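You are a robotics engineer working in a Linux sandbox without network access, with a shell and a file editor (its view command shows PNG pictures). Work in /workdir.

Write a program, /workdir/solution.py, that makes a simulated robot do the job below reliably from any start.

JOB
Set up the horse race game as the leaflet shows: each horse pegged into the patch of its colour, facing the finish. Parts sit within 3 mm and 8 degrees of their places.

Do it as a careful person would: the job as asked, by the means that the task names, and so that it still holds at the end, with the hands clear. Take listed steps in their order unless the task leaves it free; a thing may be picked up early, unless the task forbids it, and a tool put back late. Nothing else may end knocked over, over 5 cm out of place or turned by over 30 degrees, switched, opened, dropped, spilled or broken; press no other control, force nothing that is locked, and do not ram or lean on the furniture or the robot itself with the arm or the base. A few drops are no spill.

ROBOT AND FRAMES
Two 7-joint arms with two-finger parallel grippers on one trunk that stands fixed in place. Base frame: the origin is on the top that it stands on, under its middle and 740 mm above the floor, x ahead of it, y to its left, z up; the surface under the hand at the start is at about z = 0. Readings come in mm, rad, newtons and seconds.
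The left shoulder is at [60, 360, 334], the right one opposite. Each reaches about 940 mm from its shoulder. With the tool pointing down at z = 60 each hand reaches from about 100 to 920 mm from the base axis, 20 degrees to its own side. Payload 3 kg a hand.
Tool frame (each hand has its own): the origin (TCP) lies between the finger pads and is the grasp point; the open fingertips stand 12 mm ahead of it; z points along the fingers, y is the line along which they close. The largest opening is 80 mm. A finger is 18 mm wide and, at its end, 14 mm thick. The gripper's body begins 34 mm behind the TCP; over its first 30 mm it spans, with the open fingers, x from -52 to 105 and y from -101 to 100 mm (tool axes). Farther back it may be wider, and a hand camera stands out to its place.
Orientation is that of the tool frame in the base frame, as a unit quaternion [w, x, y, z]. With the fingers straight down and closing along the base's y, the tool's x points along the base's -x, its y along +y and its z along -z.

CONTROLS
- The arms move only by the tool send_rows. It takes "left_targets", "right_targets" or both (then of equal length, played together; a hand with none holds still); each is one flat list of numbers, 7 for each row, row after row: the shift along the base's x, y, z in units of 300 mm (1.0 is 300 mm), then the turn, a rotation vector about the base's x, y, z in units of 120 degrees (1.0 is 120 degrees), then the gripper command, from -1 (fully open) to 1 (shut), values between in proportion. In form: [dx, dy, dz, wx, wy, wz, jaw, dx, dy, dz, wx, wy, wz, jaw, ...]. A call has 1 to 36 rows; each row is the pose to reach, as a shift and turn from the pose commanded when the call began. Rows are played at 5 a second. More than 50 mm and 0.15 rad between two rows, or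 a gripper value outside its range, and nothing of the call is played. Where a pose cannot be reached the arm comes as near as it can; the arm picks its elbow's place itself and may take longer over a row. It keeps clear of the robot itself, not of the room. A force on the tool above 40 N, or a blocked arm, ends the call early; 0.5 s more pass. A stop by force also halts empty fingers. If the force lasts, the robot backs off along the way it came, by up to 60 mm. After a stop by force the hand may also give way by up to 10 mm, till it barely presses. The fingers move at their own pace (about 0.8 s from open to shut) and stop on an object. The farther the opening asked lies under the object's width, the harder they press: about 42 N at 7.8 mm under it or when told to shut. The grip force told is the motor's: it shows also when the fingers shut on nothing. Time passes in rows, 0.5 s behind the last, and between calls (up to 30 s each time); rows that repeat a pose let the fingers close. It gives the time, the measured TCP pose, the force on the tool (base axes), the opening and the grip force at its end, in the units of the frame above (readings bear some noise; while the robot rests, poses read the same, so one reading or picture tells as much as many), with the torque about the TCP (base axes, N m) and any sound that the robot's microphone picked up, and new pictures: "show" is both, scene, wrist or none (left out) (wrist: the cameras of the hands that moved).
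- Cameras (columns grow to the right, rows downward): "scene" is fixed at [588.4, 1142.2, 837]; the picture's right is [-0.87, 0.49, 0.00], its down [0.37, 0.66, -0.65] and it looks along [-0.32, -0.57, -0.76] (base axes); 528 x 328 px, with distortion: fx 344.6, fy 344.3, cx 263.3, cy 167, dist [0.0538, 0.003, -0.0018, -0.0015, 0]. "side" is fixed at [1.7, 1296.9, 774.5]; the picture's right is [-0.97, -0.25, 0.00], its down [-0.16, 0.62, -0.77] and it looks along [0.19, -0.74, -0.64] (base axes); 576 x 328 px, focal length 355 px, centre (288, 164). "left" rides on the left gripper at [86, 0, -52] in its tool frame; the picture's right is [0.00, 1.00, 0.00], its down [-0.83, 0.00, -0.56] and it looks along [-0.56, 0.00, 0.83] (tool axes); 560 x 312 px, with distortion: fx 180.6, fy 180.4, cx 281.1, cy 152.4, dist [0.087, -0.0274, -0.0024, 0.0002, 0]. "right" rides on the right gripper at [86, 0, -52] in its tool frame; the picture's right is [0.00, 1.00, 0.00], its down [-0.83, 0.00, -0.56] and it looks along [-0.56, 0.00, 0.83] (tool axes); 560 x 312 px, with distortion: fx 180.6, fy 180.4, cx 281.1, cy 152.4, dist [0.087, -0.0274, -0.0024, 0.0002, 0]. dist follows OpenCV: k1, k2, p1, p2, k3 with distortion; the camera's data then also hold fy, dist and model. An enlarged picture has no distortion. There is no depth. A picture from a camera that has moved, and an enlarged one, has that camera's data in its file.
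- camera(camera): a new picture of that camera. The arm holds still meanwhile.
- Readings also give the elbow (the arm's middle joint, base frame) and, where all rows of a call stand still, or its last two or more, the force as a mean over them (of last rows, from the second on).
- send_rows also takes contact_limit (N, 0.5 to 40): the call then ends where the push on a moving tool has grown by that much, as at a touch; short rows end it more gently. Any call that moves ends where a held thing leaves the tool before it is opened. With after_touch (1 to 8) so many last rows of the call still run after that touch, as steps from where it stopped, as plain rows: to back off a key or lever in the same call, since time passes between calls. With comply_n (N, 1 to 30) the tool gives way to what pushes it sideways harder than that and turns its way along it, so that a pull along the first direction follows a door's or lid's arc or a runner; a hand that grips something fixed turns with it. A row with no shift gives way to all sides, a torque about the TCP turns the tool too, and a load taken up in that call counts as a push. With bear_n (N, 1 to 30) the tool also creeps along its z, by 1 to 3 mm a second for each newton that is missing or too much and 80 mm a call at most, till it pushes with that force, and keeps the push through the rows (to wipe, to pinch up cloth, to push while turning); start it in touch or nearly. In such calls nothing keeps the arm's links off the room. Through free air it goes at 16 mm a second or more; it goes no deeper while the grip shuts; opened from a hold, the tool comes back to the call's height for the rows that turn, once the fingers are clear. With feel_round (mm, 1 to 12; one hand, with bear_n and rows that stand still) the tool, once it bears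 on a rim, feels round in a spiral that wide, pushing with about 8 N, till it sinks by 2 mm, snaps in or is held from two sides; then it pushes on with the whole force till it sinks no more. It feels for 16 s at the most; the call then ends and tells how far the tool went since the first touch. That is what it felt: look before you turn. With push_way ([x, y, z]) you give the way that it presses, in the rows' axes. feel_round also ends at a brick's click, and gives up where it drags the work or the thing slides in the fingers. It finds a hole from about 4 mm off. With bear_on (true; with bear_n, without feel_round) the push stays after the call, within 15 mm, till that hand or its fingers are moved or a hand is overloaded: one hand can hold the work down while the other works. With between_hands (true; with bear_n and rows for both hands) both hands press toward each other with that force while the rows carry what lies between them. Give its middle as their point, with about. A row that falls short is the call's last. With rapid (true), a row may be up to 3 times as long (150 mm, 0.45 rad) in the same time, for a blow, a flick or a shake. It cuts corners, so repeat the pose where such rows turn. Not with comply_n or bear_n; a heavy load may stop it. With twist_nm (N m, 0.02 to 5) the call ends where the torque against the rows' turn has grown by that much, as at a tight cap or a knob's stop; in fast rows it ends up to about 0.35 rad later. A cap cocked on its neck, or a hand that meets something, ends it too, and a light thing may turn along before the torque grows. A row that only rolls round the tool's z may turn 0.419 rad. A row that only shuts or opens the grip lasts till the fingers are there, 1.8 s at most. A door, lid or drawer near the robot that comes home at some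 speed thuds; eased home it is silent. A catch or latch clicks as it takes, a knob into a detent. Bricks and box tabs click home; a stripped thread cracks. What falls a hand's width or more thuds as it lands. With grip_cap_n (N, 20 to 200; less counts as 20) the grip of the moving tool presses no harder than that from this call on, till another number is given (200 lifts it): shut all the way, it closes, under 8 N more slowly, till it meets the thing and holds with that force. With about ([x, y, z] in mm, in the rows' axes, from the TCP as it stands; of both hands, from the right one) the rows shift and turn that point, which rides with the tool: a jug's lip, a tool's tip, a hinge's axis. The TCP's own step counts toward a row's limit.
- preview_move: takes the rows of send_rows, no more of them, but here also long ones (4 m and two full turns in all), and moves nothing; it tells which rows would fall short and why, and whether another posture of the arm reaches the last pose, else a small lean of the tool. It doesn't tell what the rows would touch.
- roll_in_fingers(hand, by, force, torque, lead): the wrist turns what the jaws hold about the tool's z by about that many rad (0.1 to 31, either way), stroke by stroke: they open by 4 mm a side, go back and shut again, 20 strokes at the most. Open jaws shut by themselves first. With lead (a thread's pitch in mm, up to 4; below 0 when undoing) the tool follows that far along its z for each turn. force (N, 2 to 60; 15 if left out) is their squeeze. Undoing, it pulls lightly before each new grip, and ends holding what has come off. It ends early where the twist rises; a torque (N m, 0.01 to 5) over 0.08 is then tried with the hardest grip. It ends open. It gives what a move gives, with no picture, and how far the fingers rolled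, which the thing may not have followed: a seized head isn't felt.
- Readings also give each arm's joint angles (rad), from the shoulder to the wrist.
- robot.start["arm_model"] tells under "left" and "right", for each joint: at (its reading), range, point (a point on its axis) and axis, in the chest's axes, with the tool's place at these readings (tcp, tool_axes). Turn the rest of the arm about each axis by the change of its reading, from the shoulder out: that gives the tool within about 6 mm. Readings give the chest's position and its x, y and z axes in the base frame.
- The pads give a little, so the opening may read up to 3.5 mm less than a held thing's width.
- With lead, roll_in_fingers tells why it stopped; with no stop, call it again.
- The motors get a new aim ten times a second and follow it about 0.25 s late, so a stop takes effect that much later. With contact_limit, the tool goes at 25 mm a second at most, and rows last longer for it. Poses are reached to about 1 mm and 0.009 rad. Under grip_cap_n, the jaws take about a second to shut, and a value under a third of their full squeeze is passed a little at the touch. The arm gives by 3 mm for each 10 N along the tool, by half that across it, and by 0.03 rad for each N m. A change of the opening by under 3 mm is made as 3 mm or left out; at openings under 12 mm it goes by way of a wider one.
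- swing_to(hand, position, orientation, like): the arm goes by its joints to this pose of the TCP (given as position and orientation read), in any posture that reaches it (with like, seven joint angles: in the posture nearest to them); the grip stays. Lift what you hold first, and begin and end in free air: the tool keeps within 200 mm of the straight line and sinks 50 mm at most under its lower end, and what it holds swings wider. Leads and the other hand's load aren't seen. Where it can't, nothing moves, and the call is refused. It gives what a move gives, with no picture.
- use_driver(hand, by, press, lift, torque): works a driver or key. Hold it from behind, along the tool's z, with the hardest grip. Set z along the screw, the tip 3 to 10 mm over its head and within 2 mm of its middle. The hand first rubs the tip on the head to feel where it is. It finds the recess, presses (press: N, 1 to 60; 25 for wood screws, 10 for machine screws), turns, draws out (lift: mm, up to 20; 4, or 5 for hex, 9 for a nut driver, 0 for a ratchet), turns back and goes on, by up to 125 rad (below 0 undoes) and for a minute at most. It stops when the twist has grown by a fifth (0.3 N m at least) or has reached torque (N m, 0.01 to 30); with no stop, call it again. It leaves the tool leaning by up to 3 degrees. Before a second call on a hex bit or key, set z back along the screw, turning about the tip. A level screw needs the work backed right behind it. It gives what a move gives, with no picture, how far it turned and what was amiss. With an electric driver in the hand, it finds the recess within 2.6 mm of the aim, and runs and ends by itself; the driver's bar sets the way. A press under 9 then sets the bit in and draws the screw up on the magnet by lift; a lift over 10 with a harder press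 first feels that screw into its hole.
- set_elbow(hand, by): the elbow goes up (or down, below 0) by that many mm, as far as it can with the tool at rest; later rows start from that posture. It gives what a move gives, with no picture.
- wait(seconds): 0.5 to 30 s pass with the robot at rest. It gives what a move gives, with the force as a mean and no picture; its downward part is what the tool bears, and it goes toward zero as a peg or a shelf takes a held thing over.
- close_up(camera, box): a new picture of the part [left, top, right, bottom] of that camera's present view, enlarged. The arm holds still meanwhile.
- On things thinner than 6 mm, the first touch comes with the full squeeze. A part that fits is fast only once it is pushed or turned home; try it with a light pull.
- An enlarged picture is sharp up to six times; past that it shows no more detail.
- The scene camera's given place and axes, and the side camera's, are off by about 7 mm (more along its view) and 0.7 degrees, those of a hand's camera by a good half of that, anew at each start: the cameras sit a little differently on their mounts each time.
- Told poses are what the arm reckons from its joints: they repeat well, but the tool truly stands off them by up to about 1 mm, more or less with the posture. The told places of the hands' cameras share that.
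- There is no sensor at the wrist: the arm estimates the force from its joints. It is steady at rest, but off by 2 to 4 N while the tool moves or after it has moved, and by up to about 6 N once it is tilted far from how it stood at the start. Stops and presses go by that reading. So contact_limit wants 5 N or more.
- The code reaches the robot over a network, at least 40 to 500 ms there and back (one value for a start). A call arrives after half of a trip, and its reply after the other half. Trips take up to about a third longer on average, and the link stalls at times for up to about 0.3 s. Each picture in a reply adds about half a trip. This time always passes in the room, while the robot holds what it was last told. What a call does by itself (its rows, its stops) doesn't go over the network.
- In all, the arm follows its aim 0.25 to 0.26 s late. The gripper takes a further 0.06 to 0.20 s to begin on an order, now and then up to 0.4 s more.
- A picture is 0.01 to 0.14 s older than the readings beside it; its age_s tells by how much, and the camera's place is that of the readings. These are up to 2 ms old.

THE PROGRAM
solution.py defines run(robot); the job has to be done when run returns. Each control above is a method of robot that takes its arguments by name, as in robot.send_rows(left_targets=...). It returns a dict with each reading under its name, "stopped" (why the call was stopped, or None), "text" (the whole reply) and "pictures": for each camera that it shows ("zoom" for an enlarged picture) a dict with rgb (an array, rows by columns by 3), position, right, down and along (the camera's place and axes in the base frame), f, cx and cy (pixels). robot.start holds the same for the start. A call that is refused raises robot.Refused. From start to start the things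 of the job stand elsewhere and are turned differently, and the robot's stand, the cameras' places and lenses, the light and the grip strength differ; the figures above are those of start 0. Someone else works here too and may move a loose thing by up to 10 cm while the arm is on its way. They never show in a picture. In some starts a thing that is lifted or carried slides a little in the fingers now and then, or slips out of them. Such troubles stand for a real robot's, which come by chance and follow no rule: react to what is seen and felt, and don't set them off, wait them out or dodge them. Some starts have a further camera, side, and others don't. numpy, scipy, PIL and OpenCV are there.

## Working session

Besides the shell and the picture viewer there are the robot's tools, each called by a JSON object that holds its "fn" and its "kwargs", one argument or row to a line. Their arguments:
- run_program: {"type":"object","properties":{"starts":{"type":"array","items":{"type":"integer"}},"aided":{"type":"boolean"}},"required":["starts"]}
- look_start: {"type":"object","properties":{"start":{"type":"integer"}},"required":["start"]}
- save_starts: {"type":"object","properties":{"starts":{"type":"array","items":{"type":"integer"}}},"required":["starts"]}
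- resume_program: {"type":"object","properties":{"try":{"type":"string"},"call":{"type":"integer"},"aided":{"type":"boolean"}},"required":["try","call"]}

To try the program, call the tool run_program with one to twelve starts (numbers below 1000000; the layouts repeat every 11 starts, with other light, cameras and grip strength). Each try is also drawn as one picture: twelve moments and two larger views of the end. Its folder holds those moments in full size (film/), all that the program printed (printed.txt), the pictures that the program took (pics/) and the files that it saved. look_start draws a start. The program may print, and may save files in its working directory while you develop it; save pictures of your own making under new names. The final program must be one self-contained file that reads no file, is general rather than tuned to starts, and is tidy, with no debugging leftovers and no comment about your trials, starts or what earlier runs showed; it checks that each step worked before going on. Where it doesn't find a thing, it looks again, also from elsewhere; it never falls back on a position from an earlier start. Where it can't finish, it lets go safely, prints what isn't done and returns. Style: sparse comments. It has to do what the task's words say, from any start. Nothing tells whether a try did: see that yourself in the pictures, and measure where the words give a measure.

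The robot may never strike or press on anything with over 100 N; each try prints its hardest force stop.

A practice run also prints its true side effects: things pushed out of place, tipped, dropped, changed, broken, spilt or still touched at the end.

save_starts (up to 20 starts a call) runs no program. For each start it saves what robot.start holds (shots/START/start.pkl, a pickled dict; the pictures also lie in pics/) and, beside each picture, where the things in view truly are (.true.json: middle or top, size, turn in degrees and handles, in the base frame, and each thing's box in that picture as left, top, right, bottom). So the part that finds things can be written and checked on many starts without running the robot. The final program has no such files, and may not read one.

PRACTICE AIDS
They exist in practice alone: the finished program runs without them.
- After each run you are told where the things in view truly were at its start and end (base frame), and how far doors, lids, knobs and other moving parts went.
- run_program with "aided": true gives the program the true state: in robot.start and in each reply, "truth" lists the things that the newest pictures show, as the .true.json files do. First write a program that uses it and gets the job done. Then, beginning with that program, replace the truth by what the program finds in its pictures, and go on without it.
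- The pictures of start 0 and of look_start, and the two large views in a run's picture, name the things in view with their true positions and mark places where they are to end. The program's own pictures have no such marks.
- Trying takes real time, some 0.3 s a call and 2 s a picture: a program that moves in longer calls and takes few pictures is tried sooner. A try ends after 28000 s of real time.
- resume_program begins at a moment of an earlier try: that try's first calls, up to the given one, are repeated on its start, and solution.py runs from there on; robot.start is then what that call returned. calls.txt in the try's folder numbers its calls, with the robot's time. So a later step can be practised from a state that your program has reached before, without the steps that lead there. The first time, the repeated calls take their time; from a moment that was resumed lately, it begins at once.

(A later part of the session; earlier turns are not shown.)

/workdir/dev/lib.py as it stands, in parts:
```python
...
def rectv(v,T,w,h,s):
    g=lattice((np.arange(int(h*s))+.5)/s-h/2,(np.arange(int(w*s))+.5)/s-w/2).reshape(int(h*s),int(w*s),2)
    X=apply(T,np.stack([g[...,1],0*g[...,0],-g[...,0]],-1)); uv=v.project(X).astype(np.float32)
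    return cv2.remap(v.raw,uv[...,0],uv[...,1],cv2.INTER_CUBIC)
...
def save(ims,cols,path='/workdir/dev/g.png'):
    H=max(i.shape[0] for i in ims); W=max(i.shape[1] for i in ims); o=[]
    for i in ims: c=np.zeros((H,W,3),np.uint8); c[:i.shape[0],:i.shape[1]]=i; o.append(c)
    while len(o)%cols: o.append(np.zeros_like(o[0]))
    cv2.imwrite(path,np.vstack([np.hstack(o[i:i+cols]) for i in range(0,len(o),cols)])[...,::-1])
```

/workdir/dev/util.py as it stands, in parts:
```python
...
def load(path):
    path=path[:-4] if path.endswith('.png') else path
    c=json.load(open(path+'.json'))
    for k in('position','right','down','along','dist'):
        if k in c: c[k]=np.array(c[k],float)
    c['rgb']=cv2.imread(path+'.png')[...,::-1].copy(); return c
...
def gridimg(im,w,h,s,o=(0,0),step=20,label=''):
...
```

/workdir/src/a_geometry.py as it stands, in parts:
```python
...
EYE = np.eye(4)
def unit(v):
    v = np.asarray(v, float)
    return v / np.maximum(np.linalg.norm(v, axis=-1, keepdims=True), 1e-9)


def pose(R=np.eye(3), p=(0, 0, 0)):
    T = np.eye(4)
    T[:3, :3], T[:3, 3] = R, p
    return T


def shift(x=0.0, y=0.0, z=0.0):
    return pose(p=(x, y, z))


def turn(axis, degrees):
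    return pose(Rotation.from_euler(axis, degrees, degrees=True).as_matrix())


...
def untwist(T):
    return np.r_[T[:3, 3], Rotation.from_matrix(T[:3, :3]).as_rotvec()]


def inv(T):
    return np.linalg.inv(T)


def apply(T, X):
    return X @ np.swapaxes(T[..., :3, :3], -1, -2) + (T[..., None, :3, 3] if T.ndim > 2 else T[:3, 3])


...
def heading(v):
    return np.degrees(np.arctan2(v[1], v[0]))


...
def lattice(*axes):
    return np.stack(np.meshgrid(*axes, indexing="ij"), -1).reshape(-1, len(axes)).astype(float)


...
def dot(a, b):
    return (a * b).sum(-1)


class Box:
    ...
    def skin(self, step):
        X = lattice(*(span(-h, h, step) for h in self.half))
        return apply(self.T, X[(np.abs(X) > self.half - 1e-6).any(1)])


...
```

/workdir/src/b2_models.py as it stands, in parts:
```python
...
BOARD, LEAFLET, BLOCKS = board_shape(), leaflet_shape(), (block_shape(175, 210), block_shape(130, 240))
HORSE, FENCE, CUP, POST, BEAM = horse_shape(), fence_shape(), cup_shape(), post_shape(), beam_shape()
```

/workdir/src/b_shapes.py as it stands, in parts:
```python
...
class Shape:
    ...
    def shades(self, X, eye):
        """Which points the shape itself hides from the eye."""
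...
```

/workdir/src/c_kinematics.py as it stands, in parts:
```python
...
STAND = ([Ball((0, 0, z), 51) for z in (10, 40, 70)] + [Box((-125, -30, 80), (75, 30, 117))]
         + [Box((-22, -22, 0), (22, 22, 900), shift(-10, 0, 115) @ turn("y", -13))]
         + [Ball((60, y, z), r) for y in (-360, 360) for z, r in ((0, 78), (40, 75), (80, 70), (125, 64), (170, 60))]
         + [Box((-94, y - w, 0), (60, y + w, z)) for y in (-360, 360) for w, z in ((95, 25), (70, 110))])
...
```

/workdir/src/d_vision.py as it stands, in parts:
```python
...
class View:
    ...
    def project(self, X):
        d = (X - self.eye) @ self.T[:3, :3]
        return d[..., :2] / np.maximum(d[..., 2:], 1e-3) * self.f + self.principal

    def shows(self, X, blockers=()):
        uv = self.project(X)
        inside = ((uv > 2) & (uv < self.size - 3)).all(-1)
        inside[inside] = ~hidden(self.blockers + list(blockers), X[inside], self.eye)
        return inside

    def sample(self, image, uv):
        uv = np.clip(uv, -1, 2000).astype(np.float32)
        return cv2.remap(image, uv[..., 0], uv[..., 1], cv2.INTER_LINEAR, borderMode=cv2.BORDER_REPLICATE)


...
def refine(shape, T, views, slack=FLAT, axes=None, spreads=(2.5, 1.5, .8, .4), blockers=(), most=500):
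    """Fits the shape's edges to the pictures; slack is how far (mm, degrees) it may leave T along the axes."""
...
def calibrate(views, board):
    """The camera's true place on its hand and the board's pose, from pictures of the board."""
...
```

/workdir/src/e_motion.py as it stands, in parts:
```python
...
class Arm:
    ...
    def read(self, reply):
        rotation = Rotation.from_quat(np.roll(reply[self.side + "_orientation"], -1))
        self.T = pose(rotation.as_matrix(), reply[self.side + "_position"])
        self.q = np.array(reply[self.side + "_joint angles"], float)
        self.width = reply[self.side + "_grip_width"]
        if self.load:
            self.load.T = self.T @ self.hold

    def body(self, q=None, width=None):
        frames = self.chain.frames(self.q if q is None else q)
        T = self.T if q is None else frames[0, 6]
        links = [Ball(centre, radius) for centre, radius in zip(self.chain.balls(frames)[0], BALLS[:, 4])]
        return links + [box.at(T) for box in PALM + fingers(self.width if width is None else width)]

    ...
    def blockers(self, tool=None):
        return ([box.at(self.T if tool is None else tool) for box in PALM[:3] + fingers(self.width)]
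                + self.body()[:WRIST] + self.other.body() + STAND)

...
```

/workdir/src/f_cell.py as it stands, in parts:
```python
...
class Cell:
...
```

View /workdir/start0/pics/000_scene.png

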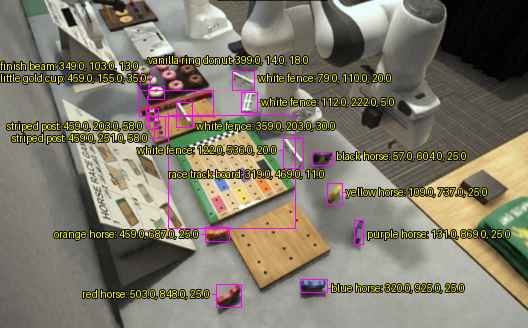

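```bash
cd /workdir && cat > dev/data.py <<'E'
LIBS=('a_geometry','b_shapes','b2_models','c_kinematics','d_vision','e_motion','f_cell')+tuple(globals().get('MORE',()))
exec(open('/workdir/dev/lib.py').read())
RUNS={int(p.split('start')[1]):p for p in sorted(glob.glob('/workdir/runs/011_*')+glob.glob('/workdir/runs/012_*')+glob.glob('/workdir/runs/014_*')) if os.path.exists(p+'/data.pkl')}
def data(s): return pickle.load(open(RUNS[s]+'/data.pkl','rb'))
E
cat > dev/v1.py <<'E'
exec(open('/workdir/dev/data.py').read())
print(RUNS)
ims=[]
for s in sorted(RUNS):
    d=data(s); print(s,len(d['fixed']),[p['pic']['rgb'].shape for p in d['fixed']])
    ims.append(cv2.putText(d['fixed'][0]['pic']['rgb'].copy(),str(s),(5,25),0,.8,(255,255,0),2))
save(ims[:12],3)
E
python3 dev/v1.py
```

```text
{0: '/workdir/runs/011_start0', 8: '/workdir/runs/011_start8', 1: '/workdir/runs/012_start1', 19: '/workdir/runs/012_start19', 2: '/workdir/runs/012_start2', 5: '/workdir/runs/012_start5', 7: '/workdir/runs/012_start7', 10: '/workdir/runs/014_start10', 11: '/workdir/runs/014_start11', 3: '/workdir/runs/014_start3', 30: '/workdir/runs/014_start30', 4: '/workdir/runs/014_start4', 6: '/workdir/runs/014_start6', 9: '/workdir/runs/014_start9'}
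0 2 [(328, 528, 3), (328, 576, 3)]
1 2 [(328, 528, 3), (328, 576, 3)]
2 2 [(328, 528, 3), (328, 576, 3)]
3 2 [(328, 528, 3), (328, 576, 3)]
4 2 [(328, 528, 3), (328, 576, 3)]
5 2 [(328, 528, 3), (328, 576, 3)]
6 2 [(328, 528, 3), (328, 576, 3)]
7 2 [(328, 528, 3), (328, 576, 3)]
8 2 [(328, 528, 3), (328, 576, 3)]
9 2 [(328, 528, 3), (328, 576, 3)]
10 2 [(328, 528, 3), (328, 576, 3)]
11 2 [(328, 528, 3), (328, 576, 3)]
19 2 [(328, 528, 3), (328, 576, 3)]
30 2 [(328, 528, 3), (328, 576, 3)]
```

View /workdir/dev/g.png

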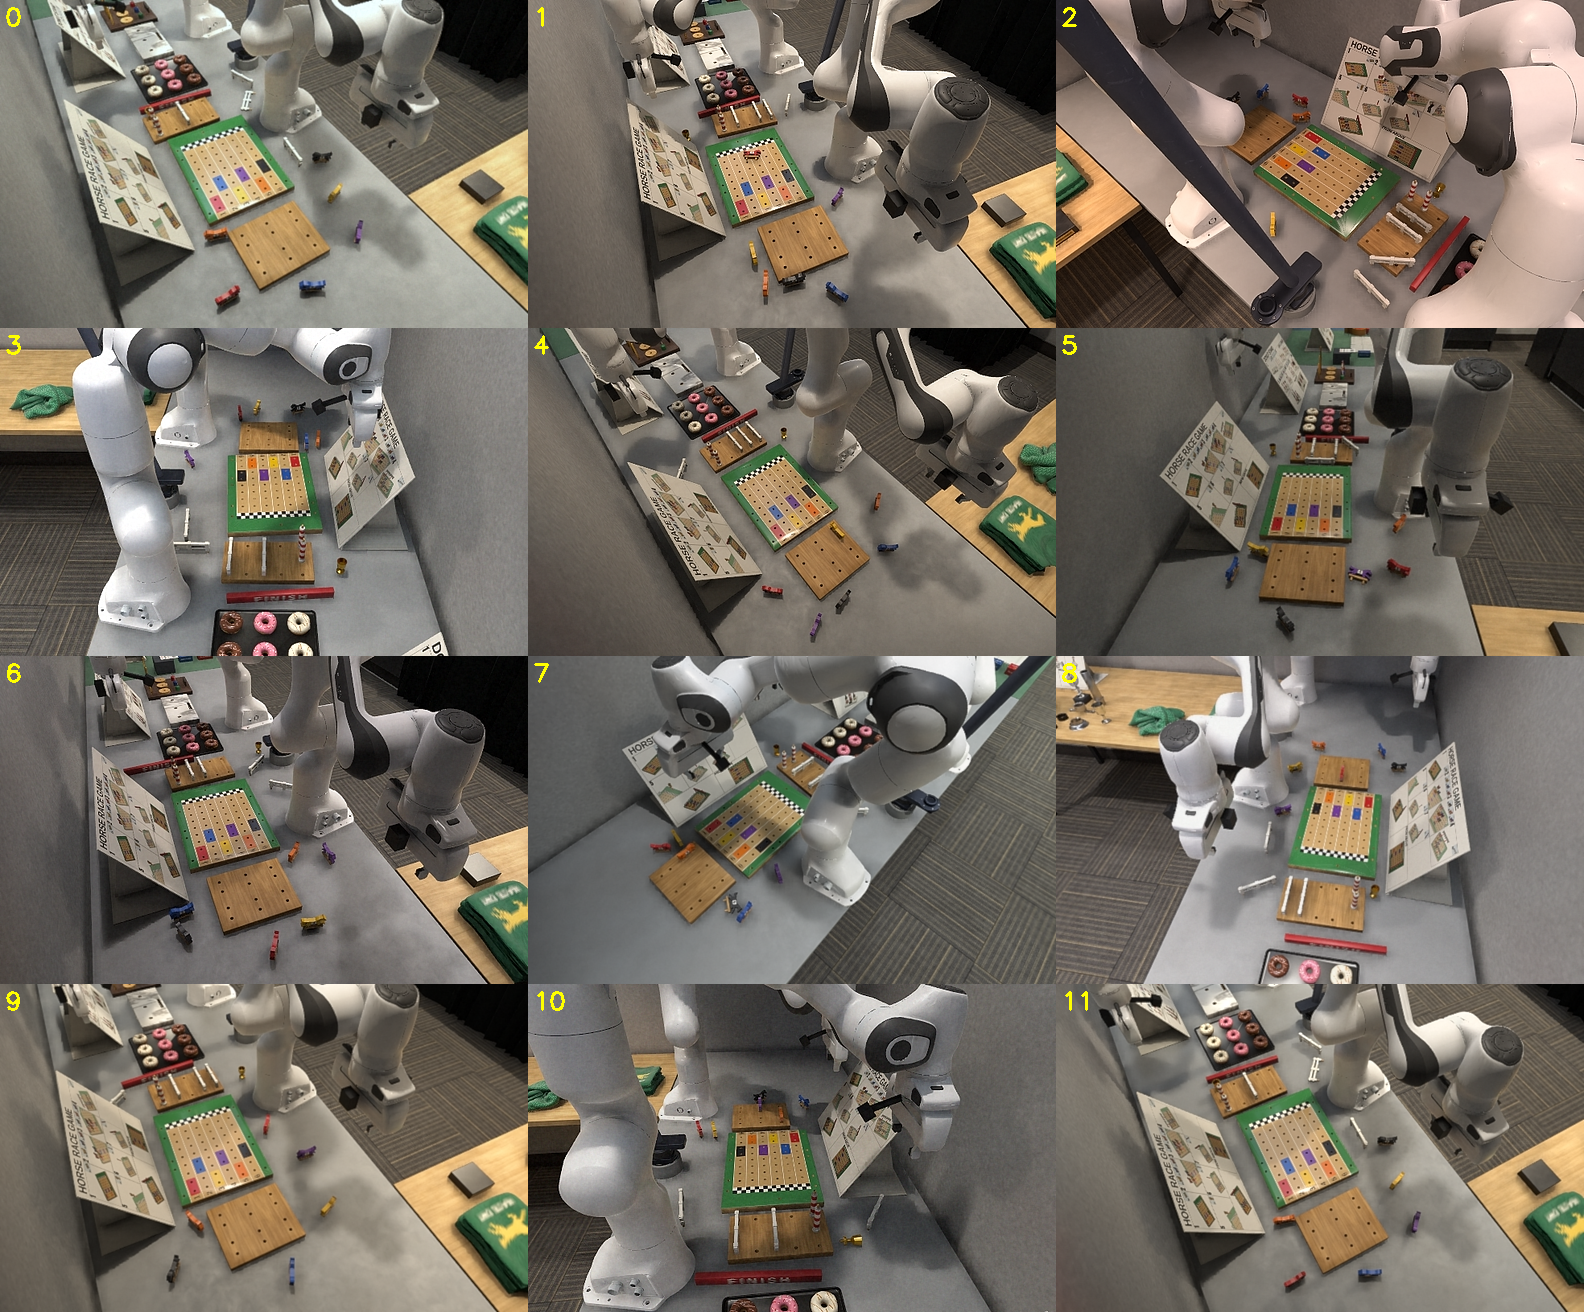

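```bash
cd /workdir && cat > dev/v2.py <<'E'
exec(open('/workdir/dev/data.py').read())
s=int(sys.argv[1]); d=data(s)
ims=[cv2.resize(p['pic']['rgb'],None,fx=.62,fy=.62,interpolation=cv2.INTER_AREA) for p in d['survey']]+[p['pic']['rgb'] for p in d['cal']['left'][:1]]
save(ims,2)
for k,t in d['truth'].items():
    if not any(w in t['name'] for w in('donut',)): print(t['name'],t['centre'],t.get('yaw'),t.get('tilt'),t.get('size'))
E
python3 dev/v2.py 5
```

```text
race track board [343.0, 383.0, 11.0] -89.0 0 [360.0, 272.0, 22.0]
red horse [83.0, 662.0, 25.0] -25.0 0 [62.0, 13.0, 50.0]
blue horse [512.0, 700.0, 25.0] 83.0 0 [62.0, 13.0, 50.0]
yellow horse [460.0, 629.0, 25.0] 163.0 0 [62.0, 13.0, 50.0]
purple horse [182.0, 675.0, 6.0] 164.0 93 [62.0, 13.0, 50.0]
orange horse [63.0, 496.0, 25.0] -127.0 0 [62.0, 13.0, 50.0]
black horse [353.0, 827.0, 25.0] -46.0 0 [62.0, 13.0, 50.0]
white fence [216.0, 72.0, 30.0] 125.0 0 [112.0, 10.0, 40.0]
white fence [270.0, 102.0, 30.0] -90.0 0 [112.0, 10.0, 40.0]
white fence [328.0, 179.0, 20.0] -179.0 0 [112.0, 10.0, 40.0]
white fence [360.0, 102.0, 30.0] -90.0 0 [112.0, 10.0, 40.0]
striped post [415.0, 150.0, 58.0] -90.0 0 [18.0, 18.0, 96.0]
striped post [415.0, 102.0, 58.0] -90.0 0 [18.0, 18.0, 96.0]
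little gold cup [519.0, 115.0, 25.0] -154.0 0 [26.0, 26.0, 50.0]
finish beam [271.0, -6.0, 13.0] -89.0 0 [16.0, 268.0, 26.0]
horse block [325.0, 680.0, 10.0] -90.0 0 [175.0, 210.0, 20.0]
race game leaflet [615.0, 410.0, 133.0] -90.0 0 [420.0, 193.0, 265.0]
fence block [325.0, 102.0, 10.0] -90.0 0 [130.0, 240.0, 20.0]
```

View /workdir/dev/g.png

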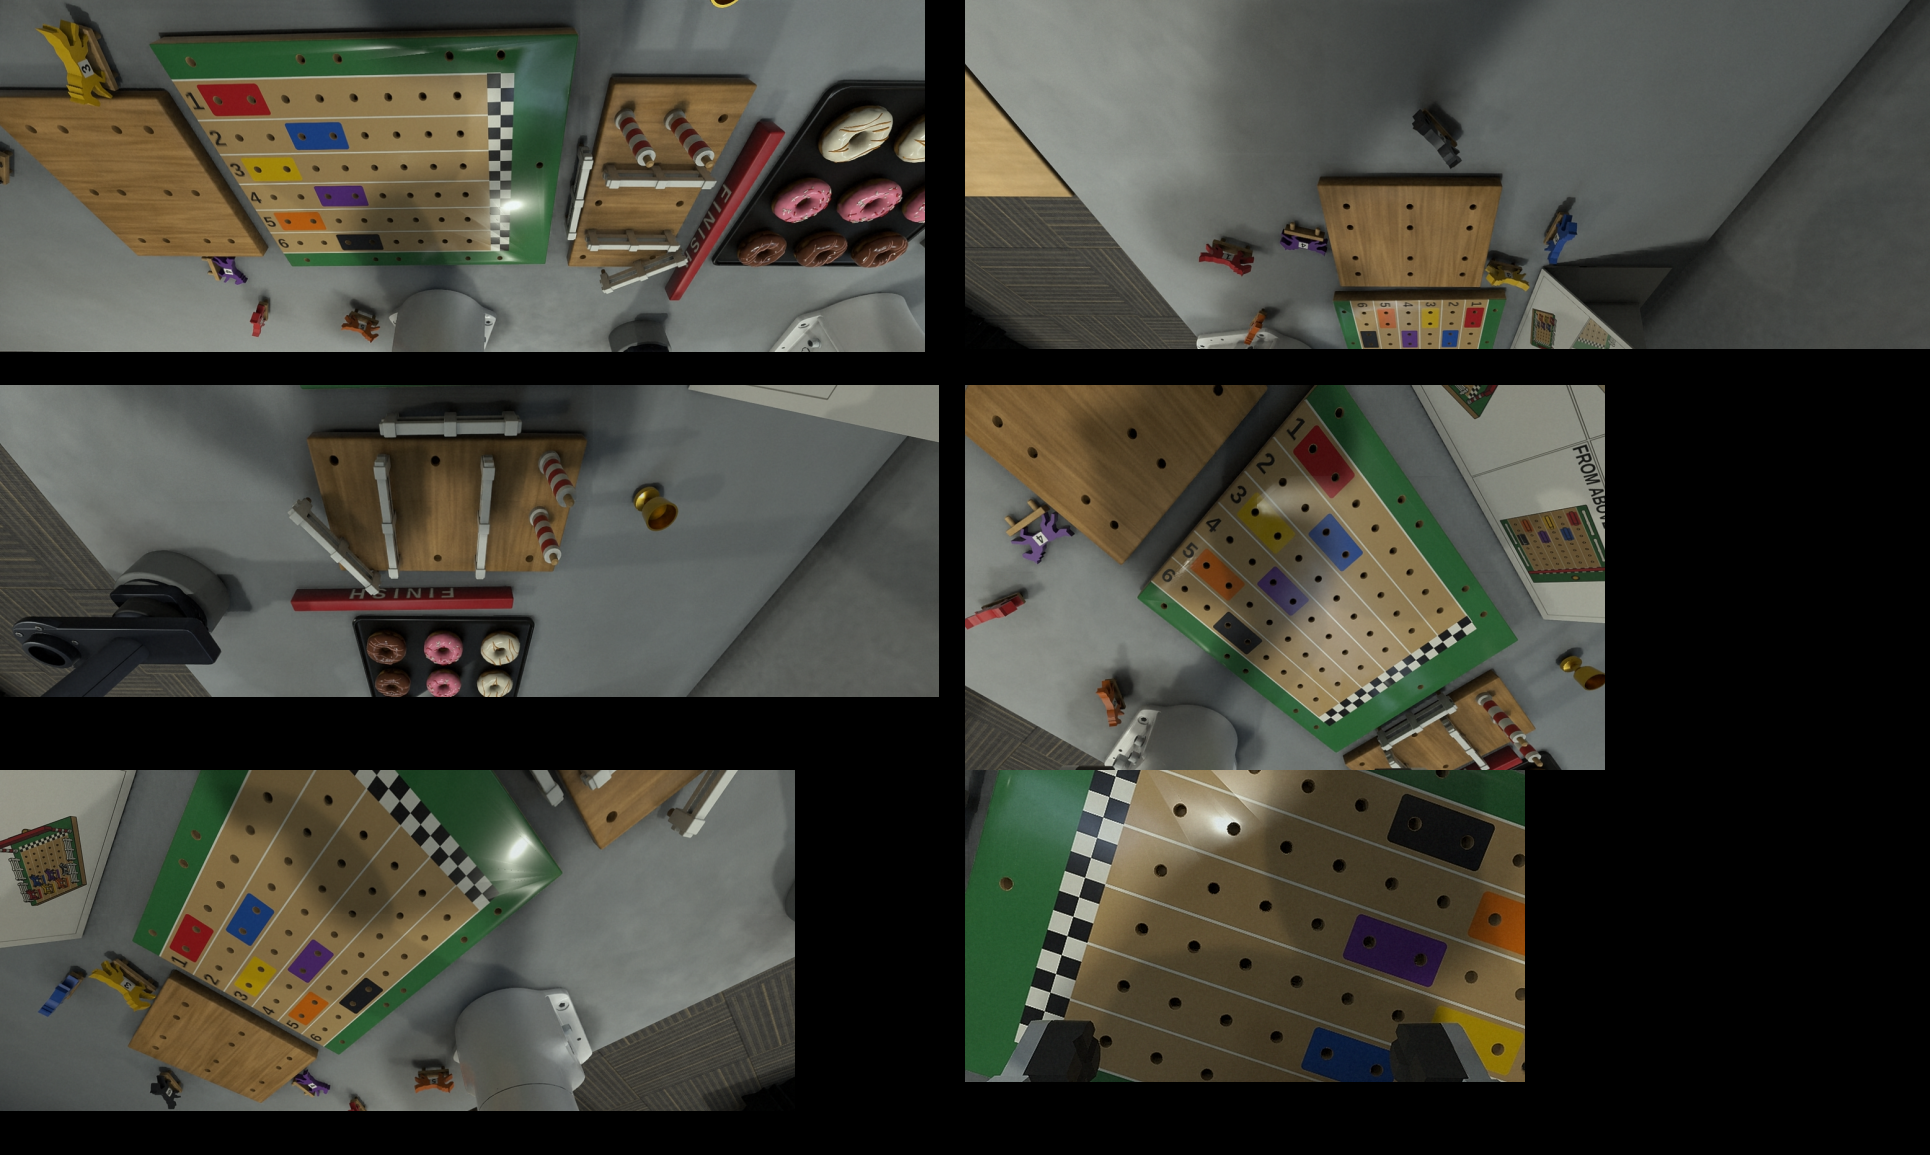

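```bash
cd /workdir && cat >> dev/data.py <<'E'
class Fake:
    Refused=Exception
    def __init__(s,start): s.start=start
def setarms(c,p):
    for a,q,T,w in zip(c.arms,p['q'],p['T'],p['w']): a.q,a.T,a.width=q,T,w
def mkview(c,p):
    setarms(c,p)
    if p['side'] is None:
        v=View(p['pic'],EYE,STAND+c.arms[0].body()+c.arms[1].body())
    else:
        a=c.arms[p['side']=='right']; v=View(p['pic'],EYE if a.mount is None else a.mount); v.blockers=a.blockers(v.tool)
    v.raw=p['pic']['rgb']; v.side=p['side']; return v
def truths(d):
    o={}
    for t in d['truth'].values():
        if any(w in t['name'] for w in('horse','fence','post','cup','beam','race')): o[(t['name'],tuple(np.round(np.array(t['centre'])/8)))]=t
    return list(o.values())
def scene(s):
    d=data(s); c=Cell(Fake(d['start'])); tr=truths(d)
    b=[t for t in tr if 'board' in t['name']][0]; B=shift(*b['centre'][:2],22)@turn('z',b['yaw'])
    f=f'/workdir/dev/cache/cal{s}.pkl'
    if not os.path.exists(f):
        o={}
        for a in c.arms:
            vs=[mkview(c,p) for p in d['cal'][a.side]]
            o[a.side]=calibrate(vs,B)[:2] if len(vs)>1 else (EYE,B)
        pickle.dump(o,open(f,'wb'))
    o=pickle.load(open(f,'rb'))
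    for a in c.arms: a.mount=o[a.side][0]
    c.board.T=o['left' if B[1,3]>0 else 'right'][1]
    return d,c,tr,[mkview(c,p) for p in d['survey']]
E
mkdir -p dev/cache; cat > dev/c1.py <<'E'
exec(open('/workdir/dev/data.py').read())
out={}
for s in sorted(RUNS):
    if s in(0,8): continue
    d,c,tr,V=scene(s)
    b=[t for t in tr if 'board' in t['name']][0]
    print(s,b['centre'],c.board.T[:3,3],b['yaw'],heading(c.board.T[:3,0]).round(1),untwist(c.arms[0].mount)*K,untwist(c.arms[1].mount)*K)
    y=c.board.T[1,3]; spots=lattice(np.arange(20,630,15),np.arange(y-400,y+530,15),(0,))
    spots=spots[(np.abs(spots[:,0]-c.board.T[0,3])>150)|(spots[:,1]>y+400)]
    spots=spots[~((spots[:,0]>500)&(abs(spots[:,1]-y)<260))]
    for v in V:
        k=v.shows(spots); col=v.sample(v.rgb,v.project(spots[k])[None])[0]
        if k.sum()<20: continue
        ch=np.log(col+1); ch=ch-ch.mean(1,keepdims=True)
        print('   ',v.side,k.sum(),np.median(col,0),np.median(ch,0)*100,(np.percentile(ch,75,0)-np.percentile(ch,25,0))*100)
E
python3 dev/c1.py
```

```text
1 [361.0, 276.0, 11.0] [361.43 276.33  22.06] -90.0 -89.9 [-3.79  0.84  2.51 -0.01 -0.09 -0.08] [-1.39 -3.88 -4.12  0.1   0.21 -0.  ]
    left 779 [152.49 143.06 133.21] [ 6.38  0.34 -6.75] [0.94 0.48 1.06]
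    left 621 [124.1  115.81 107.58] [ 6.68  0.28 -6.97] [0.68 0.47 0.76]
    left 437 [149.25 140.88 131.13] [ 6.3   0.33 -6.63] [1.11 0.51 1.31]
    left 320 [122.87 114.88 107.42] [ 6.52  0.05 -6.58] [0.67 0.51 0.76]
    left 557 [135.9  127.95 118.87] [ 6.46  0.28 -6.81] [1.05 0.45 1.34]
    left 242 [113.87 105.89  98.94] [ 6.63  0.12 -6.78] [0.9  0.49 1.09]
2 [335.0, 180.0, 11.0] [336.22 179.74  21.99] -90.0 -89.9 [-5.66 -1.62 -1.8  -0.56 -0.55  0.11] [ 3.9   3.46 -6.69 -0.16  0.03  0.04]
    right 723 [160.02 160.22 158.18] [ 0.14  0.51 -0.59] [1.8  0.41 2.2 ]
    left 648 [136.54 134.62 132.97] [ 0.8   0.51 -1.19] [2.6  0.77 3.31]
    left 458 [133.92 134.31 132.76] [ 1.1   0.7  -1.86] [1.46 0.53 1.77]
    left 386 [158.44 158.45 154.1 ] [ 0.49  0.76 -1.22] [0.93 0.53 1.02]
3 [333.0, 36.0, 11.0] [333.9   36.77  21.96] -86.0 -86.2 [ 0.69  2.32 -2.51  0.25 -0.31 -0.13] [-2.67 -4.6   6.97  0.11  0.06  0.14]
    right 726 [107.54 119.43 126.1 ] [-9.27  1.7   7.56] [1.61 0.4  1.75]
    right 387 [114.41 128.6  137.67] [-9.22  1.67  7.47] [2.1  0.39 2.16]
    left 651 [119.57 119.4  118.78] [ 0.21  0.17 -0.35] [0.99 0.32 0.98]
    left 426 [135.87 135.7  134.81] [ 0.66  0.15 -0.84] [0.96 0.3  1.03]
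    left 337 [125.91 126.   125.37] [ 1.18  0.22 -1.44] [1.79 0.43 1.81]
4 [310.0, 385.0, 11.0] [309.22 384.29  22.01] -91.0 -91.2 [ 2.56 -1.   -3.66  0.37 -0.02  0.  ] [ 1.21  1.85 -9.31 -0.16 -0.43 -0.04]
    left 763 [138.88 126.96 113.53] [  9.65   0.98 -10.75] [1.08 0.42 1.04]
    left 716 [111.83 101.29  90.14] [  9.9    0.9  -10.83] [0.71 0.43 0.79]
    left 265 [129.64 119.04 107.24] [  9.24   0.93 -10.17] [0.75 0.43 1.02]
    left 329 [124.7  113.75 100.68] [  9.86   0.9  -10.81] [0.79 0.39 0.85]
    left 279 [128.46 117.66 105.45] [  9.23   0.87 -10.11] [0.88 0.37 1.1 ]
5 [343.0, 383.0, 11.0] [343.41 384.65  21.91] -89.0 -89.0 [-0.58 -0.1  -8.54  0.06 -0.01 -0.08] [ 2.21  0.28  3.22  0.32 -0.22 -0.08]
    left 780 [117.3  121.22 116.46] [-0.89  2.64 -1.79] [1.62 0.45 1.65]
    left 729 [89.31 93.15 90.24] [-1.08  2.54 -1.44] [2.23 0.55 2.45]
    left 265 [ 96.03 101.54  99.23] [-2.31  2.46 -0.08] [1.42 0.48 1.37]
    left 384 [109.04 113.62 110.15] [-1.05  2.46 -1.37] [2.66 0.47 2.91]
    left 719 [95.26 95.7  92.39] [-1.38  2.61 -1.15] [1.68 0.52 1.87]
6 [325.0, 272.0, 11.0] [324.   272.34  22.05] -91.0 -91.4 [-0.51 -3.23  1.2  -0.12 -0.22 -0.11] [ 0.23 -2.91 -4.27 -0.03 -0.19  0.04]
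    left 718 [140.18 136.09 133.79] [-0.14  0.23 -0.03] [1.35 0.81 1.73]
    left 668 [114.04 113.68 115.08] [-0.19 -0.13  0.45] [1.89 0.76 2.21]
    left 437 [130.39 130.77 132.38] [-0.02  0.17 -0.25] [1.59 0.71 1.97]
    left 496 [106.55 106.35 107.37] [ 0.13  0.29 -0.47] [2.56 0.87 2.96]
    left 176 [100.1   99.71  99.85] [ 0.78  0.04 -0.57] [3.23 0.75 3.33]
7 [335.0, 380.0, 11.0] [334.92 378.91  22.02] -90.0 -89.8 [-0.95  1.96 -2.09  0.08 -0.09  0.08] [-0.66  0.49  2.9   0.17  0.08 -0.19]
    left 723 [123.2  126.23 126.56] [-2.23  1.09  1.2 ] [1.01 0.54 1.22]
    left 727 [103.43 107.64 108.64] [-2.63  0.85  1.9 ] [1.49 0.46 1.68]
    left 265 [116.99 122.34 124.3 ] [-3.32  1.16  2.22] [1.64 0.46 1.96]
    left 372 [113.11 116.45 118.48] [-2.45  1.03  1.55] [1.94 0.41 1.89]
    left 688 [104.53 106.55 106.96] [-2.31  1.03  1.28] [1.4  0.55 1.77]
9 [339.0, 478.0, 11.0] [339.59 478.41  22.03] -93.0 -92.8 [-3.14 -2.3   5.63  0.16  0.08  0.09] [ 4.45  0.11  4.66  0.28 -0.01  0.21]
    left 625 [114.69 108.27  98.77] [ 6.73  1.5  -8.24] [1.3  0.52 1.62]
    left 260 [124.19 118.68 107.76] [ 6.89  1.49 -8.37] [1.39 0.5  1.38]
    left 733 [116.81 110.43  99.46] [ 6.96  1.49 -8.39] [1.39 0.45 1.55]
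    left 373 [139.18 131.77 119.01] [ 6.77  1.41 -8.2 ] [2.5  0.51 2.86]
    left 240 [163.59 155.71 141.6 ] [ 6.71  1.46 -8.17] [0.58 0.35 0.58]
10 [318.0, -27.0, 11.0] [317.87 -27.54  22.04] -90.0 -90.5 [-1.16 -0.18 -1.87 -0.1   0.24  0.25] [-0.87  1.07  4.94 -0.34 -0.06  0.11]
    left 693 [120.37 117.32 115.93] [ 1.36 -0.35 -1.12] [1.9  0.52 2.18]
    left 658 [108.28 107.36 108.04] [ 0.53 -0.38 -0.16] [1.3  0.43 1.32]
    left 198 [119.92 119.47 120.13] [ 0.23 -0.36  0.11] [1.92 0.48 1.91]
    left 450 [130.52 127.06 125.17] [ 1.57 -0.3  -1.3 ] [1.08 0.39 1.08]
    left 161 [106.83 106.27 106.82] [ 0.21 -0.27  0.14] [1.1  0.42 1.26]
11 [319.0, 469.0, 11.0] [319.74 468.28  22.06] -92.0 -92.0 [ 1.72  4.09  3.49  0.08 -0.04 -0.02] [ 2.9   1.75  2.29 -0.03  0.01 -0.01]
    left 643 [116.1  109.87 100.98] [ 5.59  1.53 -7.19] [1.46 0.66 1.92]
    left 259 [123.49 118.35 108.58] [ 5.67  1.47 -7.06] [2.36 0.56 2.45]
    left 759 [107.53 102.62  93.58] [ 5.76  1.52 -7.22] [1.23 0.48 1.48]
    left 374 [111.15 105.85  96.92] [ 6.28  1.54 -7.76] [1.85 0.63 2.39]
    left 233 [125.7  117.73 107.4 ] [ 5.14  1.35 -6.61] [1.82 0.55 2.02]
19 [341.0, -512.0, 11.0] [ 342.02 -512.24   21.96] -92.0 -91.5 [-5.5   1.6  -2.74  0.08  0.02  0.06] [ 0.13  1.   -2.74  0.3  -0.01  0.16]
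    right 470 [105.62 103.84 102.63] [ 0.76 -0.44 -0.27] [1.49 0.63 1.81]
    right 578 [102.93 100.66  99.49] [ 1.41 -0.32 -1.1 ] [2.03 0.63 2.18]
    right 457 [112.33 110.28 109.71] [ 0.92 -0.35 -0.61] [1.5  0.51 1.46]
    right 384 [108.56 107.39 107.64] [ 1.25 -0.33 -0.86] [1.54 0.55 1.66]
    right 401 [110.29 108.59 107.94] [ 0.95 -0.34 -0.66] [1.88 0.62 2.12]
30 [341.0, -512.0, 11.0] [ 340.91 -511.66   21.96] -92.0 -91.9 [-3.75 -1.11 -3.35 -0.03  0.12  0.01] [-1.67  0.86 -3.61 -0.16  0.18 -0.11]
    right 474 [102.29  99.23  94.1 ] [ 3.63  0.81 -4.51] [0.95 0.47 1.12]
    right 579 [86.05 83.   78.72] [ 4.02  0.88 -4.9 ] [1.42 0.49 1.69]
    right 470 [116.22 113.18 107.21] [ 3.6   0.89 -4.46] [0.68 0.42 0.85]
    right 387 [98.41 94.93 89.66] [ 4.18  0.99 -5.2 ] [0.95 0.5  1.15]
    right 390 [99.06 95.82 91.07] [ 3.52  0.7  -4.31] [1.1  0.45 1.2 ]
```

```bash
cd /workdir && cat > dev/c2.py <<'E'
exec(open('/workdir/dev/data.py').read())
import collections
def cast(rgb):
    t=np.log(rgb.reshape(-1,3)[::7]+1.); t=t[(t.min(1)>4)&(t.max(1)<5.45)]; t-=t.mean(1,keepdims=True); m=np.zeros(3)
    for r in(.25,.12,.06): m=np.median(t[np.linalg.norm(t-m,axis=1)<r],0)
    return m
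S=collections.defaultdict(list); G={}
for s in sorted(RUNS):
    if s in(0,8): continue
    d,c,tr,V=scene(s); W={k:cast(p['rgb']) for k,p in d['start']['pictures'].items()}
    print(s,{k:(w*100).round(1) for k,w in W.items()})
    G[s]=[]
    for t in tr:
        n=t['name']
        if 'block' in n or 'race' in n: continue
        sh=HORSE if 'horse' in n else FENCE if 'fence' in n else CUP if 'cup' in n else POST if 'post' in n else BEAM
        col=n.split()[0] if sh is HORSE else {FENCE:'white',CUP:'gold',POST:'red',BEAM:'red'}[sh]
        cands=[]
        for yaw in (0,180,90,270):
            for tl in ([0] if t['tilt']<5 else [t['tilt'],-t['tilt']]):
                T=shift(*t['centre'])@turn('z',t['yaw']+yaw)@turn('x',tl)@shift(*-sh.centre)
                vs=[v for v in V if v.shows(np.array([t['centre']]))[0]]
                cands.append(refine(sh,T,vs,(2,2,1,2,2,3),spreads=(1.5,.8,.4))+(yaw,tl))
        T,sup,yaw,tl=max(cands,key=lambda x:x[1]); G[s].append((n,sh.size,T))
        if t['tilt']>5 or s==5 or sup<.45: print('  ',n,t['centre'],len(vs),round(sup,2),yaw,tl,np.round(sorted(x[1] for x in cands)[-2],2))
        for v in vs:
            eye=apply(inv(T),v.eye); k=(dot(sh.normals,unit(eye-sh.skin))>.4); k[k]=~sh.shades(sh.skin[k]+.6*sh.normals[k],eye); k[k]=v.shows(apply(T,sh.skin[k]))
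            if k.sum()<10: continue
            px=v.sample(v.rgb,v.project(apply(T,sh.skin[k]))[None])[0]/np.exp(W[v.side])
            ref=np.median(v.rgb.mean(2))
            for cl in set(sh.colours[k])-{''}:
                q=px[sh.colours[k]==cl]; S[(col+('*' if sh in(POST,) else 'B' if sh is BEAM else '')) if cl=='own' else cl+'.'].append(np.c_[q,np.full(len(q),ref)][np.random.permutation(len(q))[:40]])
    for v in V:
        sh=BOARD;T=c.board.T;k=(sh.normals[:,2]>.5); k[k]=v.shows(apply(T,sh.skin[k]))
        if k.sum()<10: continue
        px=v.sample(v.rgb,v.project(apply(T,sh.skin[k]))[None])[0]/np.exp(W[v.side]);ref=np.median(v.rgb.mean(2))
        for cl in set(sh.colours[k]):
            q=px[sh.colours[k]==cl]; S['board '+cl].append(np.c_[q,np.full(len(q),ref)][np.random.permutation(len(q))[:20]])
        for t in tr:
            if 'block' in t['name']:
                X=np.array(t['centre'])+lattice(np.arange(-80,81,10),np.arange(-50,51,10),(10,)); X=X[v.shows(X)]
                if len(X)>10: q=v.sample(v.rgb,v.project(X)[None])[0]/np.exp(W[v.side]); S['block'].append(np.c_[q,np.full(len(q),ref)][np.random.permutation(len(q))[:20]])
pickle.dump(G,open('dev/cache/G.pkl','wb')); pickle.dump(dict(S),open('dev/cache/S.pkl','wb'))
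for k in sorted(S):
    q=np.vstack(S[k]); h=cv2.cvtColor(q[None,:,:3].astype(np.float32),cv2.COLOR_RGB2HSV)[0]; m=np.median(h[:,0]) if 'red' not in k else 0
    H=(h[:,0]-m+180)%360-180+m; P=[10,25,50,75,90]
    print(f'{k:14}',len(q),'H',np.percentile(H,P).round(),'S',np.percentile(h[:,1],P),'V',np.percentile(h[:,2]/q[:,3],P))
E
python3 dev/c2.py
```

```text
1 {'scene': array([ 7.6,  0.6, -8.2]), 'right': array([  9.9,   0.5, -10.2]), 'left': array([ 6.9,  0.2, -7.1]), 'side': array([ 9.7, -0.1, -9.6])}
   red horse [353.0, 211.0, 28.0] 3 0.56 0 -93 0.38
2 {'scene': array([ 12. ,  -2.1, -10. ]), 'right': array([ 1.5,  0.5, -2.1]), 'left': array([ 1.1,  0.5, -1.5]), 'side': array([-1.9,  0. ,  1.8])}
   white fence [129.0, -130.0, 20.0] 2 0.37 180 0 0.36
   striped post [419.0, -60.0, 58.0] 2 0.44 0 0 0.44
   striped post [416.0, -108.0, 58.0] 2 0.43 0 0 0.43
   little gold cup [501.0, -107.0, 12.0] 1 0.54 180 -87 0.54
3 {'scene': array([ 1.4,  0.3, -1.7]), 'right': array([-9.1,  1.6,  7.5]), 'left': array([ 0.7,  0. , -0.8]), 'side': array([ 1.7,  0. , -1.6])}
   white fence [225.0, -248.0, 30.0] 3 0.44 0 0 0.43
   white fence [93.0, -128.0, 20.0] 4 0.4 180 0 0.39
4 {'scene': array([ 7.5,  0.9, -8.3]), 'right': array([ 6.6, -1. , -5.5]), 'left': array([ 10.2,   1.1, -11.3]), 'side': array([ 11.1,   0.2, -11.4])}
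5 {'scene': array([ 4.9,  1.3, -6.1]), 'right': array([ 2.3,  0.8, -3. ]), 'left': array([-0.3,  2.6, -2.3]), 'side': array([-1.3,  2.1, -0.8])}
   red horse [83.0, 662.0, 25.0] 3 0.54 0 0 0.46
   blue horse [512.0, 700.0, 25.0] 2 0.46 0 0 0.37
   yellow horse [460.0, 629.0, 25.0] 3 0.44 0 0 0.4
   purple horse [182.0, 675.0, 6.0] 4 0.54 0 -93 0.36
   orange horse [63.0, 496.0, 25.0] 4 0.61 0 0 0.47
   black horse [353.0, 827.0, 25.0] 2 0.51 0 0 0.4
   white fence [216.0, 72.0, 30.0] 2 0.51 180 0 0.51
   white fence [270.0, 102.0, 30.0] 2 0.58 0 0 0.58
   white fence [328.0, 179.0, 20.0] 3 0.56 0 0 0.55
   white fence [360.0, 102.0, 30.0] 3 0.47 0 0 0.47
   striped post [415.0, 150.0, 58.0] 3 0.43 270 0 0.43
   striped post [415.0, 102.0, 58.0] 3 0.52 180 0 0.51
   little gold cup [519.0, 115.0, 25.0] 2 0.42 90 0 0.42
   finish beam [271.0, -6.0, 13.0] 2 0.67 90 0 0.67
6 {'scene': array([ 3.4, -0.6, -2.7]), 'right': array([ 4.7, -1.6, -3.1]), 'left': array([-0.3,  0. ,  0.3]), 'side': array([-8.3,  1.5,  6.9])}
7 {'scene': array([-0.3,  0.7, -0.4]), 'right': array([-5.8,  1.5,  4.2]), 'left': array([-2.2,  1.1,  1.2]), 'side': array([-1.2,  0.6,  0.6])}
   black horse [178.0, 647.0, 6.0] 4 0.61 0 -93 0.45
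9 {'scene': array([ 7.1,  1.6, -8.6]), 'right': array([ 7.7,  1.5, -9. ]), 'left': array([ 7.3,  1.6, -8.9]), 'side': array([ 8.3,  1.3, -9.5])}
   striped post [415.0, 250.0, 58.0] 3 0.44 0 0 0.44
10 {'scene': array([ 2.4,  0. , -2.5]), 'right': array([ 3.3,  0.8, -4. ]), 'left': array([ 1.9,  0. , -1.6]), 'side': array([ 2. , -0.4, -1.6])}
   white fence [577.0, -256.0, 20.0] 2 0.44 0 0 0.43
   little gold cup [492.0, -331.0, 11.0] 3 0.69 180 -87 0.69
11 {'scene': array([ 5.2,  1.3, -6.4]), 'right': array([ 2.7,  2.3, -4.9]), 'left': array([ 5.8,  1.6, -7.4]), 'side': array([ 6.4,  1.8, -8.2])}
   white fence [112.0, 222.0, 5.0] 2 0.54 0 90 0.52
   white fence [359.0, 203.0, 30.0] 3 0.44 180 0 0.43
   little gold cup [459.0, 155.0, 35.0] 3 0.42 270 0 0.41
19 {'scene': array([ 0. ,  0.8, -0.8]), 'right': array([ 0.9, -0.4, -0.4]), 'left': array([ 0.7,  0. , -0.7]), 'side': array([ 2.3,  0. , -2.2])}
   little gold cup [469.0, -748.0, 25.0] 3 0.43 180 0 0.43
30 {'scene': array([ 8.5,  0.4, -8.9]), 'right': array([ 4.1,  0.8, -4.8]), 'left': array([ 4.5,  1.1, -5.5]), 'side': array([ 5.4,  1. , -6.4])}
black          880 H [218. 242. 287. 367. 390.] S [0.02 0.03 0.05 0.08 0.15] V [0.15 0.21 0.33 0.48 0.72]
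block          1374 H [31. 32. 32. 33. 34.] S [0.46 0.5  0.53 0.56 0.58] V [0.8  1.08 1.33 1.45 1.54]
blue           1160 H [221. 222. 223. 224. 226.] S [0.42 0.56 0.65 0.7  0.73] V [0.5  0.69 0.92 1.17 1.3 ]
board          1040 H [30. 34. 35. 36. 37.] S [0.16 0.31 0.42 0.46 0.5 ] V [0.89 1.25 1.55 1.68 1.87]
board black    732 H [223. 229. 260. 373. 391.] S [0.05 0.07 0.11 0.19 0.3 ] V [0.2  0.3  0.47 0.63 0.83]
board blue     708 H [219. 220. 221. 222. 225.] S [0.51 0.67 0.73 0.76 0.78] V [1.02 1.24 1.3  1.42 1.49]
board orange   758 H [17. 21. 25. 27. 27.] S [0.5  0.6  0.78 0.89 0.93] V [1.   1.43 1.78 1.88 2.03]
board own      1040 H [102. 125. 128. 130. 134.] S [0.22 0.36 0.45 0.5  0.53] V [0.72 0.89 0.99 1.1  1.29]
board purple   732 H [263. 270. 272. 276. 300.] S [0.33 0.43 0.55 0.61 0.63] V [0.76 0.97 1.18 1.29 1.39]
board red      782 H [-2. -2. -1. -1.  2.] S [0.72 0.76 0.78 0.81 0.82] V [0.95 1.35 1.45 1.54 1.61]
board yellow   736 H [44. 45. 46. 47. 48.] S [0.65 0.75 0.85 0.92 0.96] V [1.11 1.65 1.8  1.89 1.98]
gold           1120 H [25. 33. 40. 42. 43.] S [0.59 0.71 0.82 0.95 1.  ] V [0.44 0.61 0.81 0.93 1.2 ]
orange         1280 H [20. 21. 22. 23. 24.] S [0.6  0.71 0.78 0.83 0.88] V [0.7  0.9  1.32 1.62 1.77]
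purple         1280 H [269. 272. 273. 275. 282.] S [0.28 0.37 0.46 0.53 0.58] V [0.4  0.53 0.78 1.07 1.3 ]
red            1080 H [-2. -1. -0.  1.  5.] S [0.51 0.6  0.69 0.75 0.79] V [0.57 0.75 1.19 1.48 1.61]
red*           2347 H [ 3.  5.  7. 10. 13.] S [0.43 0.6  0.71 0.77 0.81] V [0.66 0.71 0.78 0.91 1.05]
redB           1000 H [-3. -2. -1. -0.  1.] S [0.41 0.53 0.63 0.69 0.73] V [0.42 0.58 1.18 1.4  1.5 ]
white          4760 H [30. 34. 39. 45. 59.] S [0.02 0.03 0.06 0.11 0.28] V [0.68 0.86 1.3  1.8  2.  ]
white.         2520 H [19. 27. 33. 37. 43.] S [0.05 0.11 0.16 0.24 0.33] V [0.8  0.9  1.05 1.3  1.56]
wood.          11028 H [26. 31. 33. 34. 35.] S [0.25 0.39 0.47 0.52 0.6 ] V [0.36 0.48 0.7  0.99 1.26]
yellow         1160 H [40. 42. 43. 44. 45.] S [0.57 0.69 0.77 0.85 0.9 ] V [0.68 0.88 1.27 1.7  1.95]
```

```bash
cd /workdir && cat > dev/l1.py <<'E'
exec(open('/workdir/dev/data.py').read())
ims=[]
for s in (2,1,5,9,10,19):
    d,c,tr,V=scene(s); t=[t for t in tr if 'leaflet' in t['name']][0]; print(s,t['centre'],t['yaw'],t['size'],c.board.T[:2,3])
    T=shift(*t['centre'][:2],0)@turn('z',t['yaw']+90)@shift(-96.5)
    F=[mkview(c,p) for p in d['fixed']]
    P=T@turn('y',-62)@shift(150)
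    Q=P@pose(np.array([[0,0,1],[-1,0,0],[0,-1,0.]]))
    k=[v.shows(apply(P,lattice(np.arange(-150,151,20),np.arange(-210,211,20),(1,)))).sum() for v in V]
    for v in (F[0],V[np.argmax(k)]):
        ims.append(gridimg(rectv(v,Q,480,360,1.3),480,360,1.3,step=50))
save(ims,3)
E
python3 dev/l1.py; ls pics | head; ls runs | head -50
```

```text
2 [608.0, 142.0, 133.0] -88.0 [420.0, 193.0, 265.0] [336.22 179.74]
1 [620.0, 269.0, 133.0] -89.0 [420.0, 193.0, 265.0] [361.43 276.33]
5 [615.0, 410.0, 133.0] -90.0 [420.0, 193.0, 265.0] [343.41 384.65]
9 [608.0, 481.0, 133.0] -91.0 [420.0, 193.0, 265.0] [339.59 478.41]
10 [605.0, 28.0, 133.0] -92.0 [420.0, 193.0, 265.0] [317.87 -27.54]
19 [608.0, -530.0, 133.0] -92.0 [420.0, 193.0, 265.0] [ 342.02 -512.24]
002_start1
003_start2
004_start2
005_start2
006_start2
007_start10
008_start10
009_start10
010_start0
011_start0
011_start8
012_start1
012_start19
012_start2
012_start5
012_start7
013_start10
014_start10
014_start11
014_start3
014_start30
014_start4
014_start6
014_start9
```

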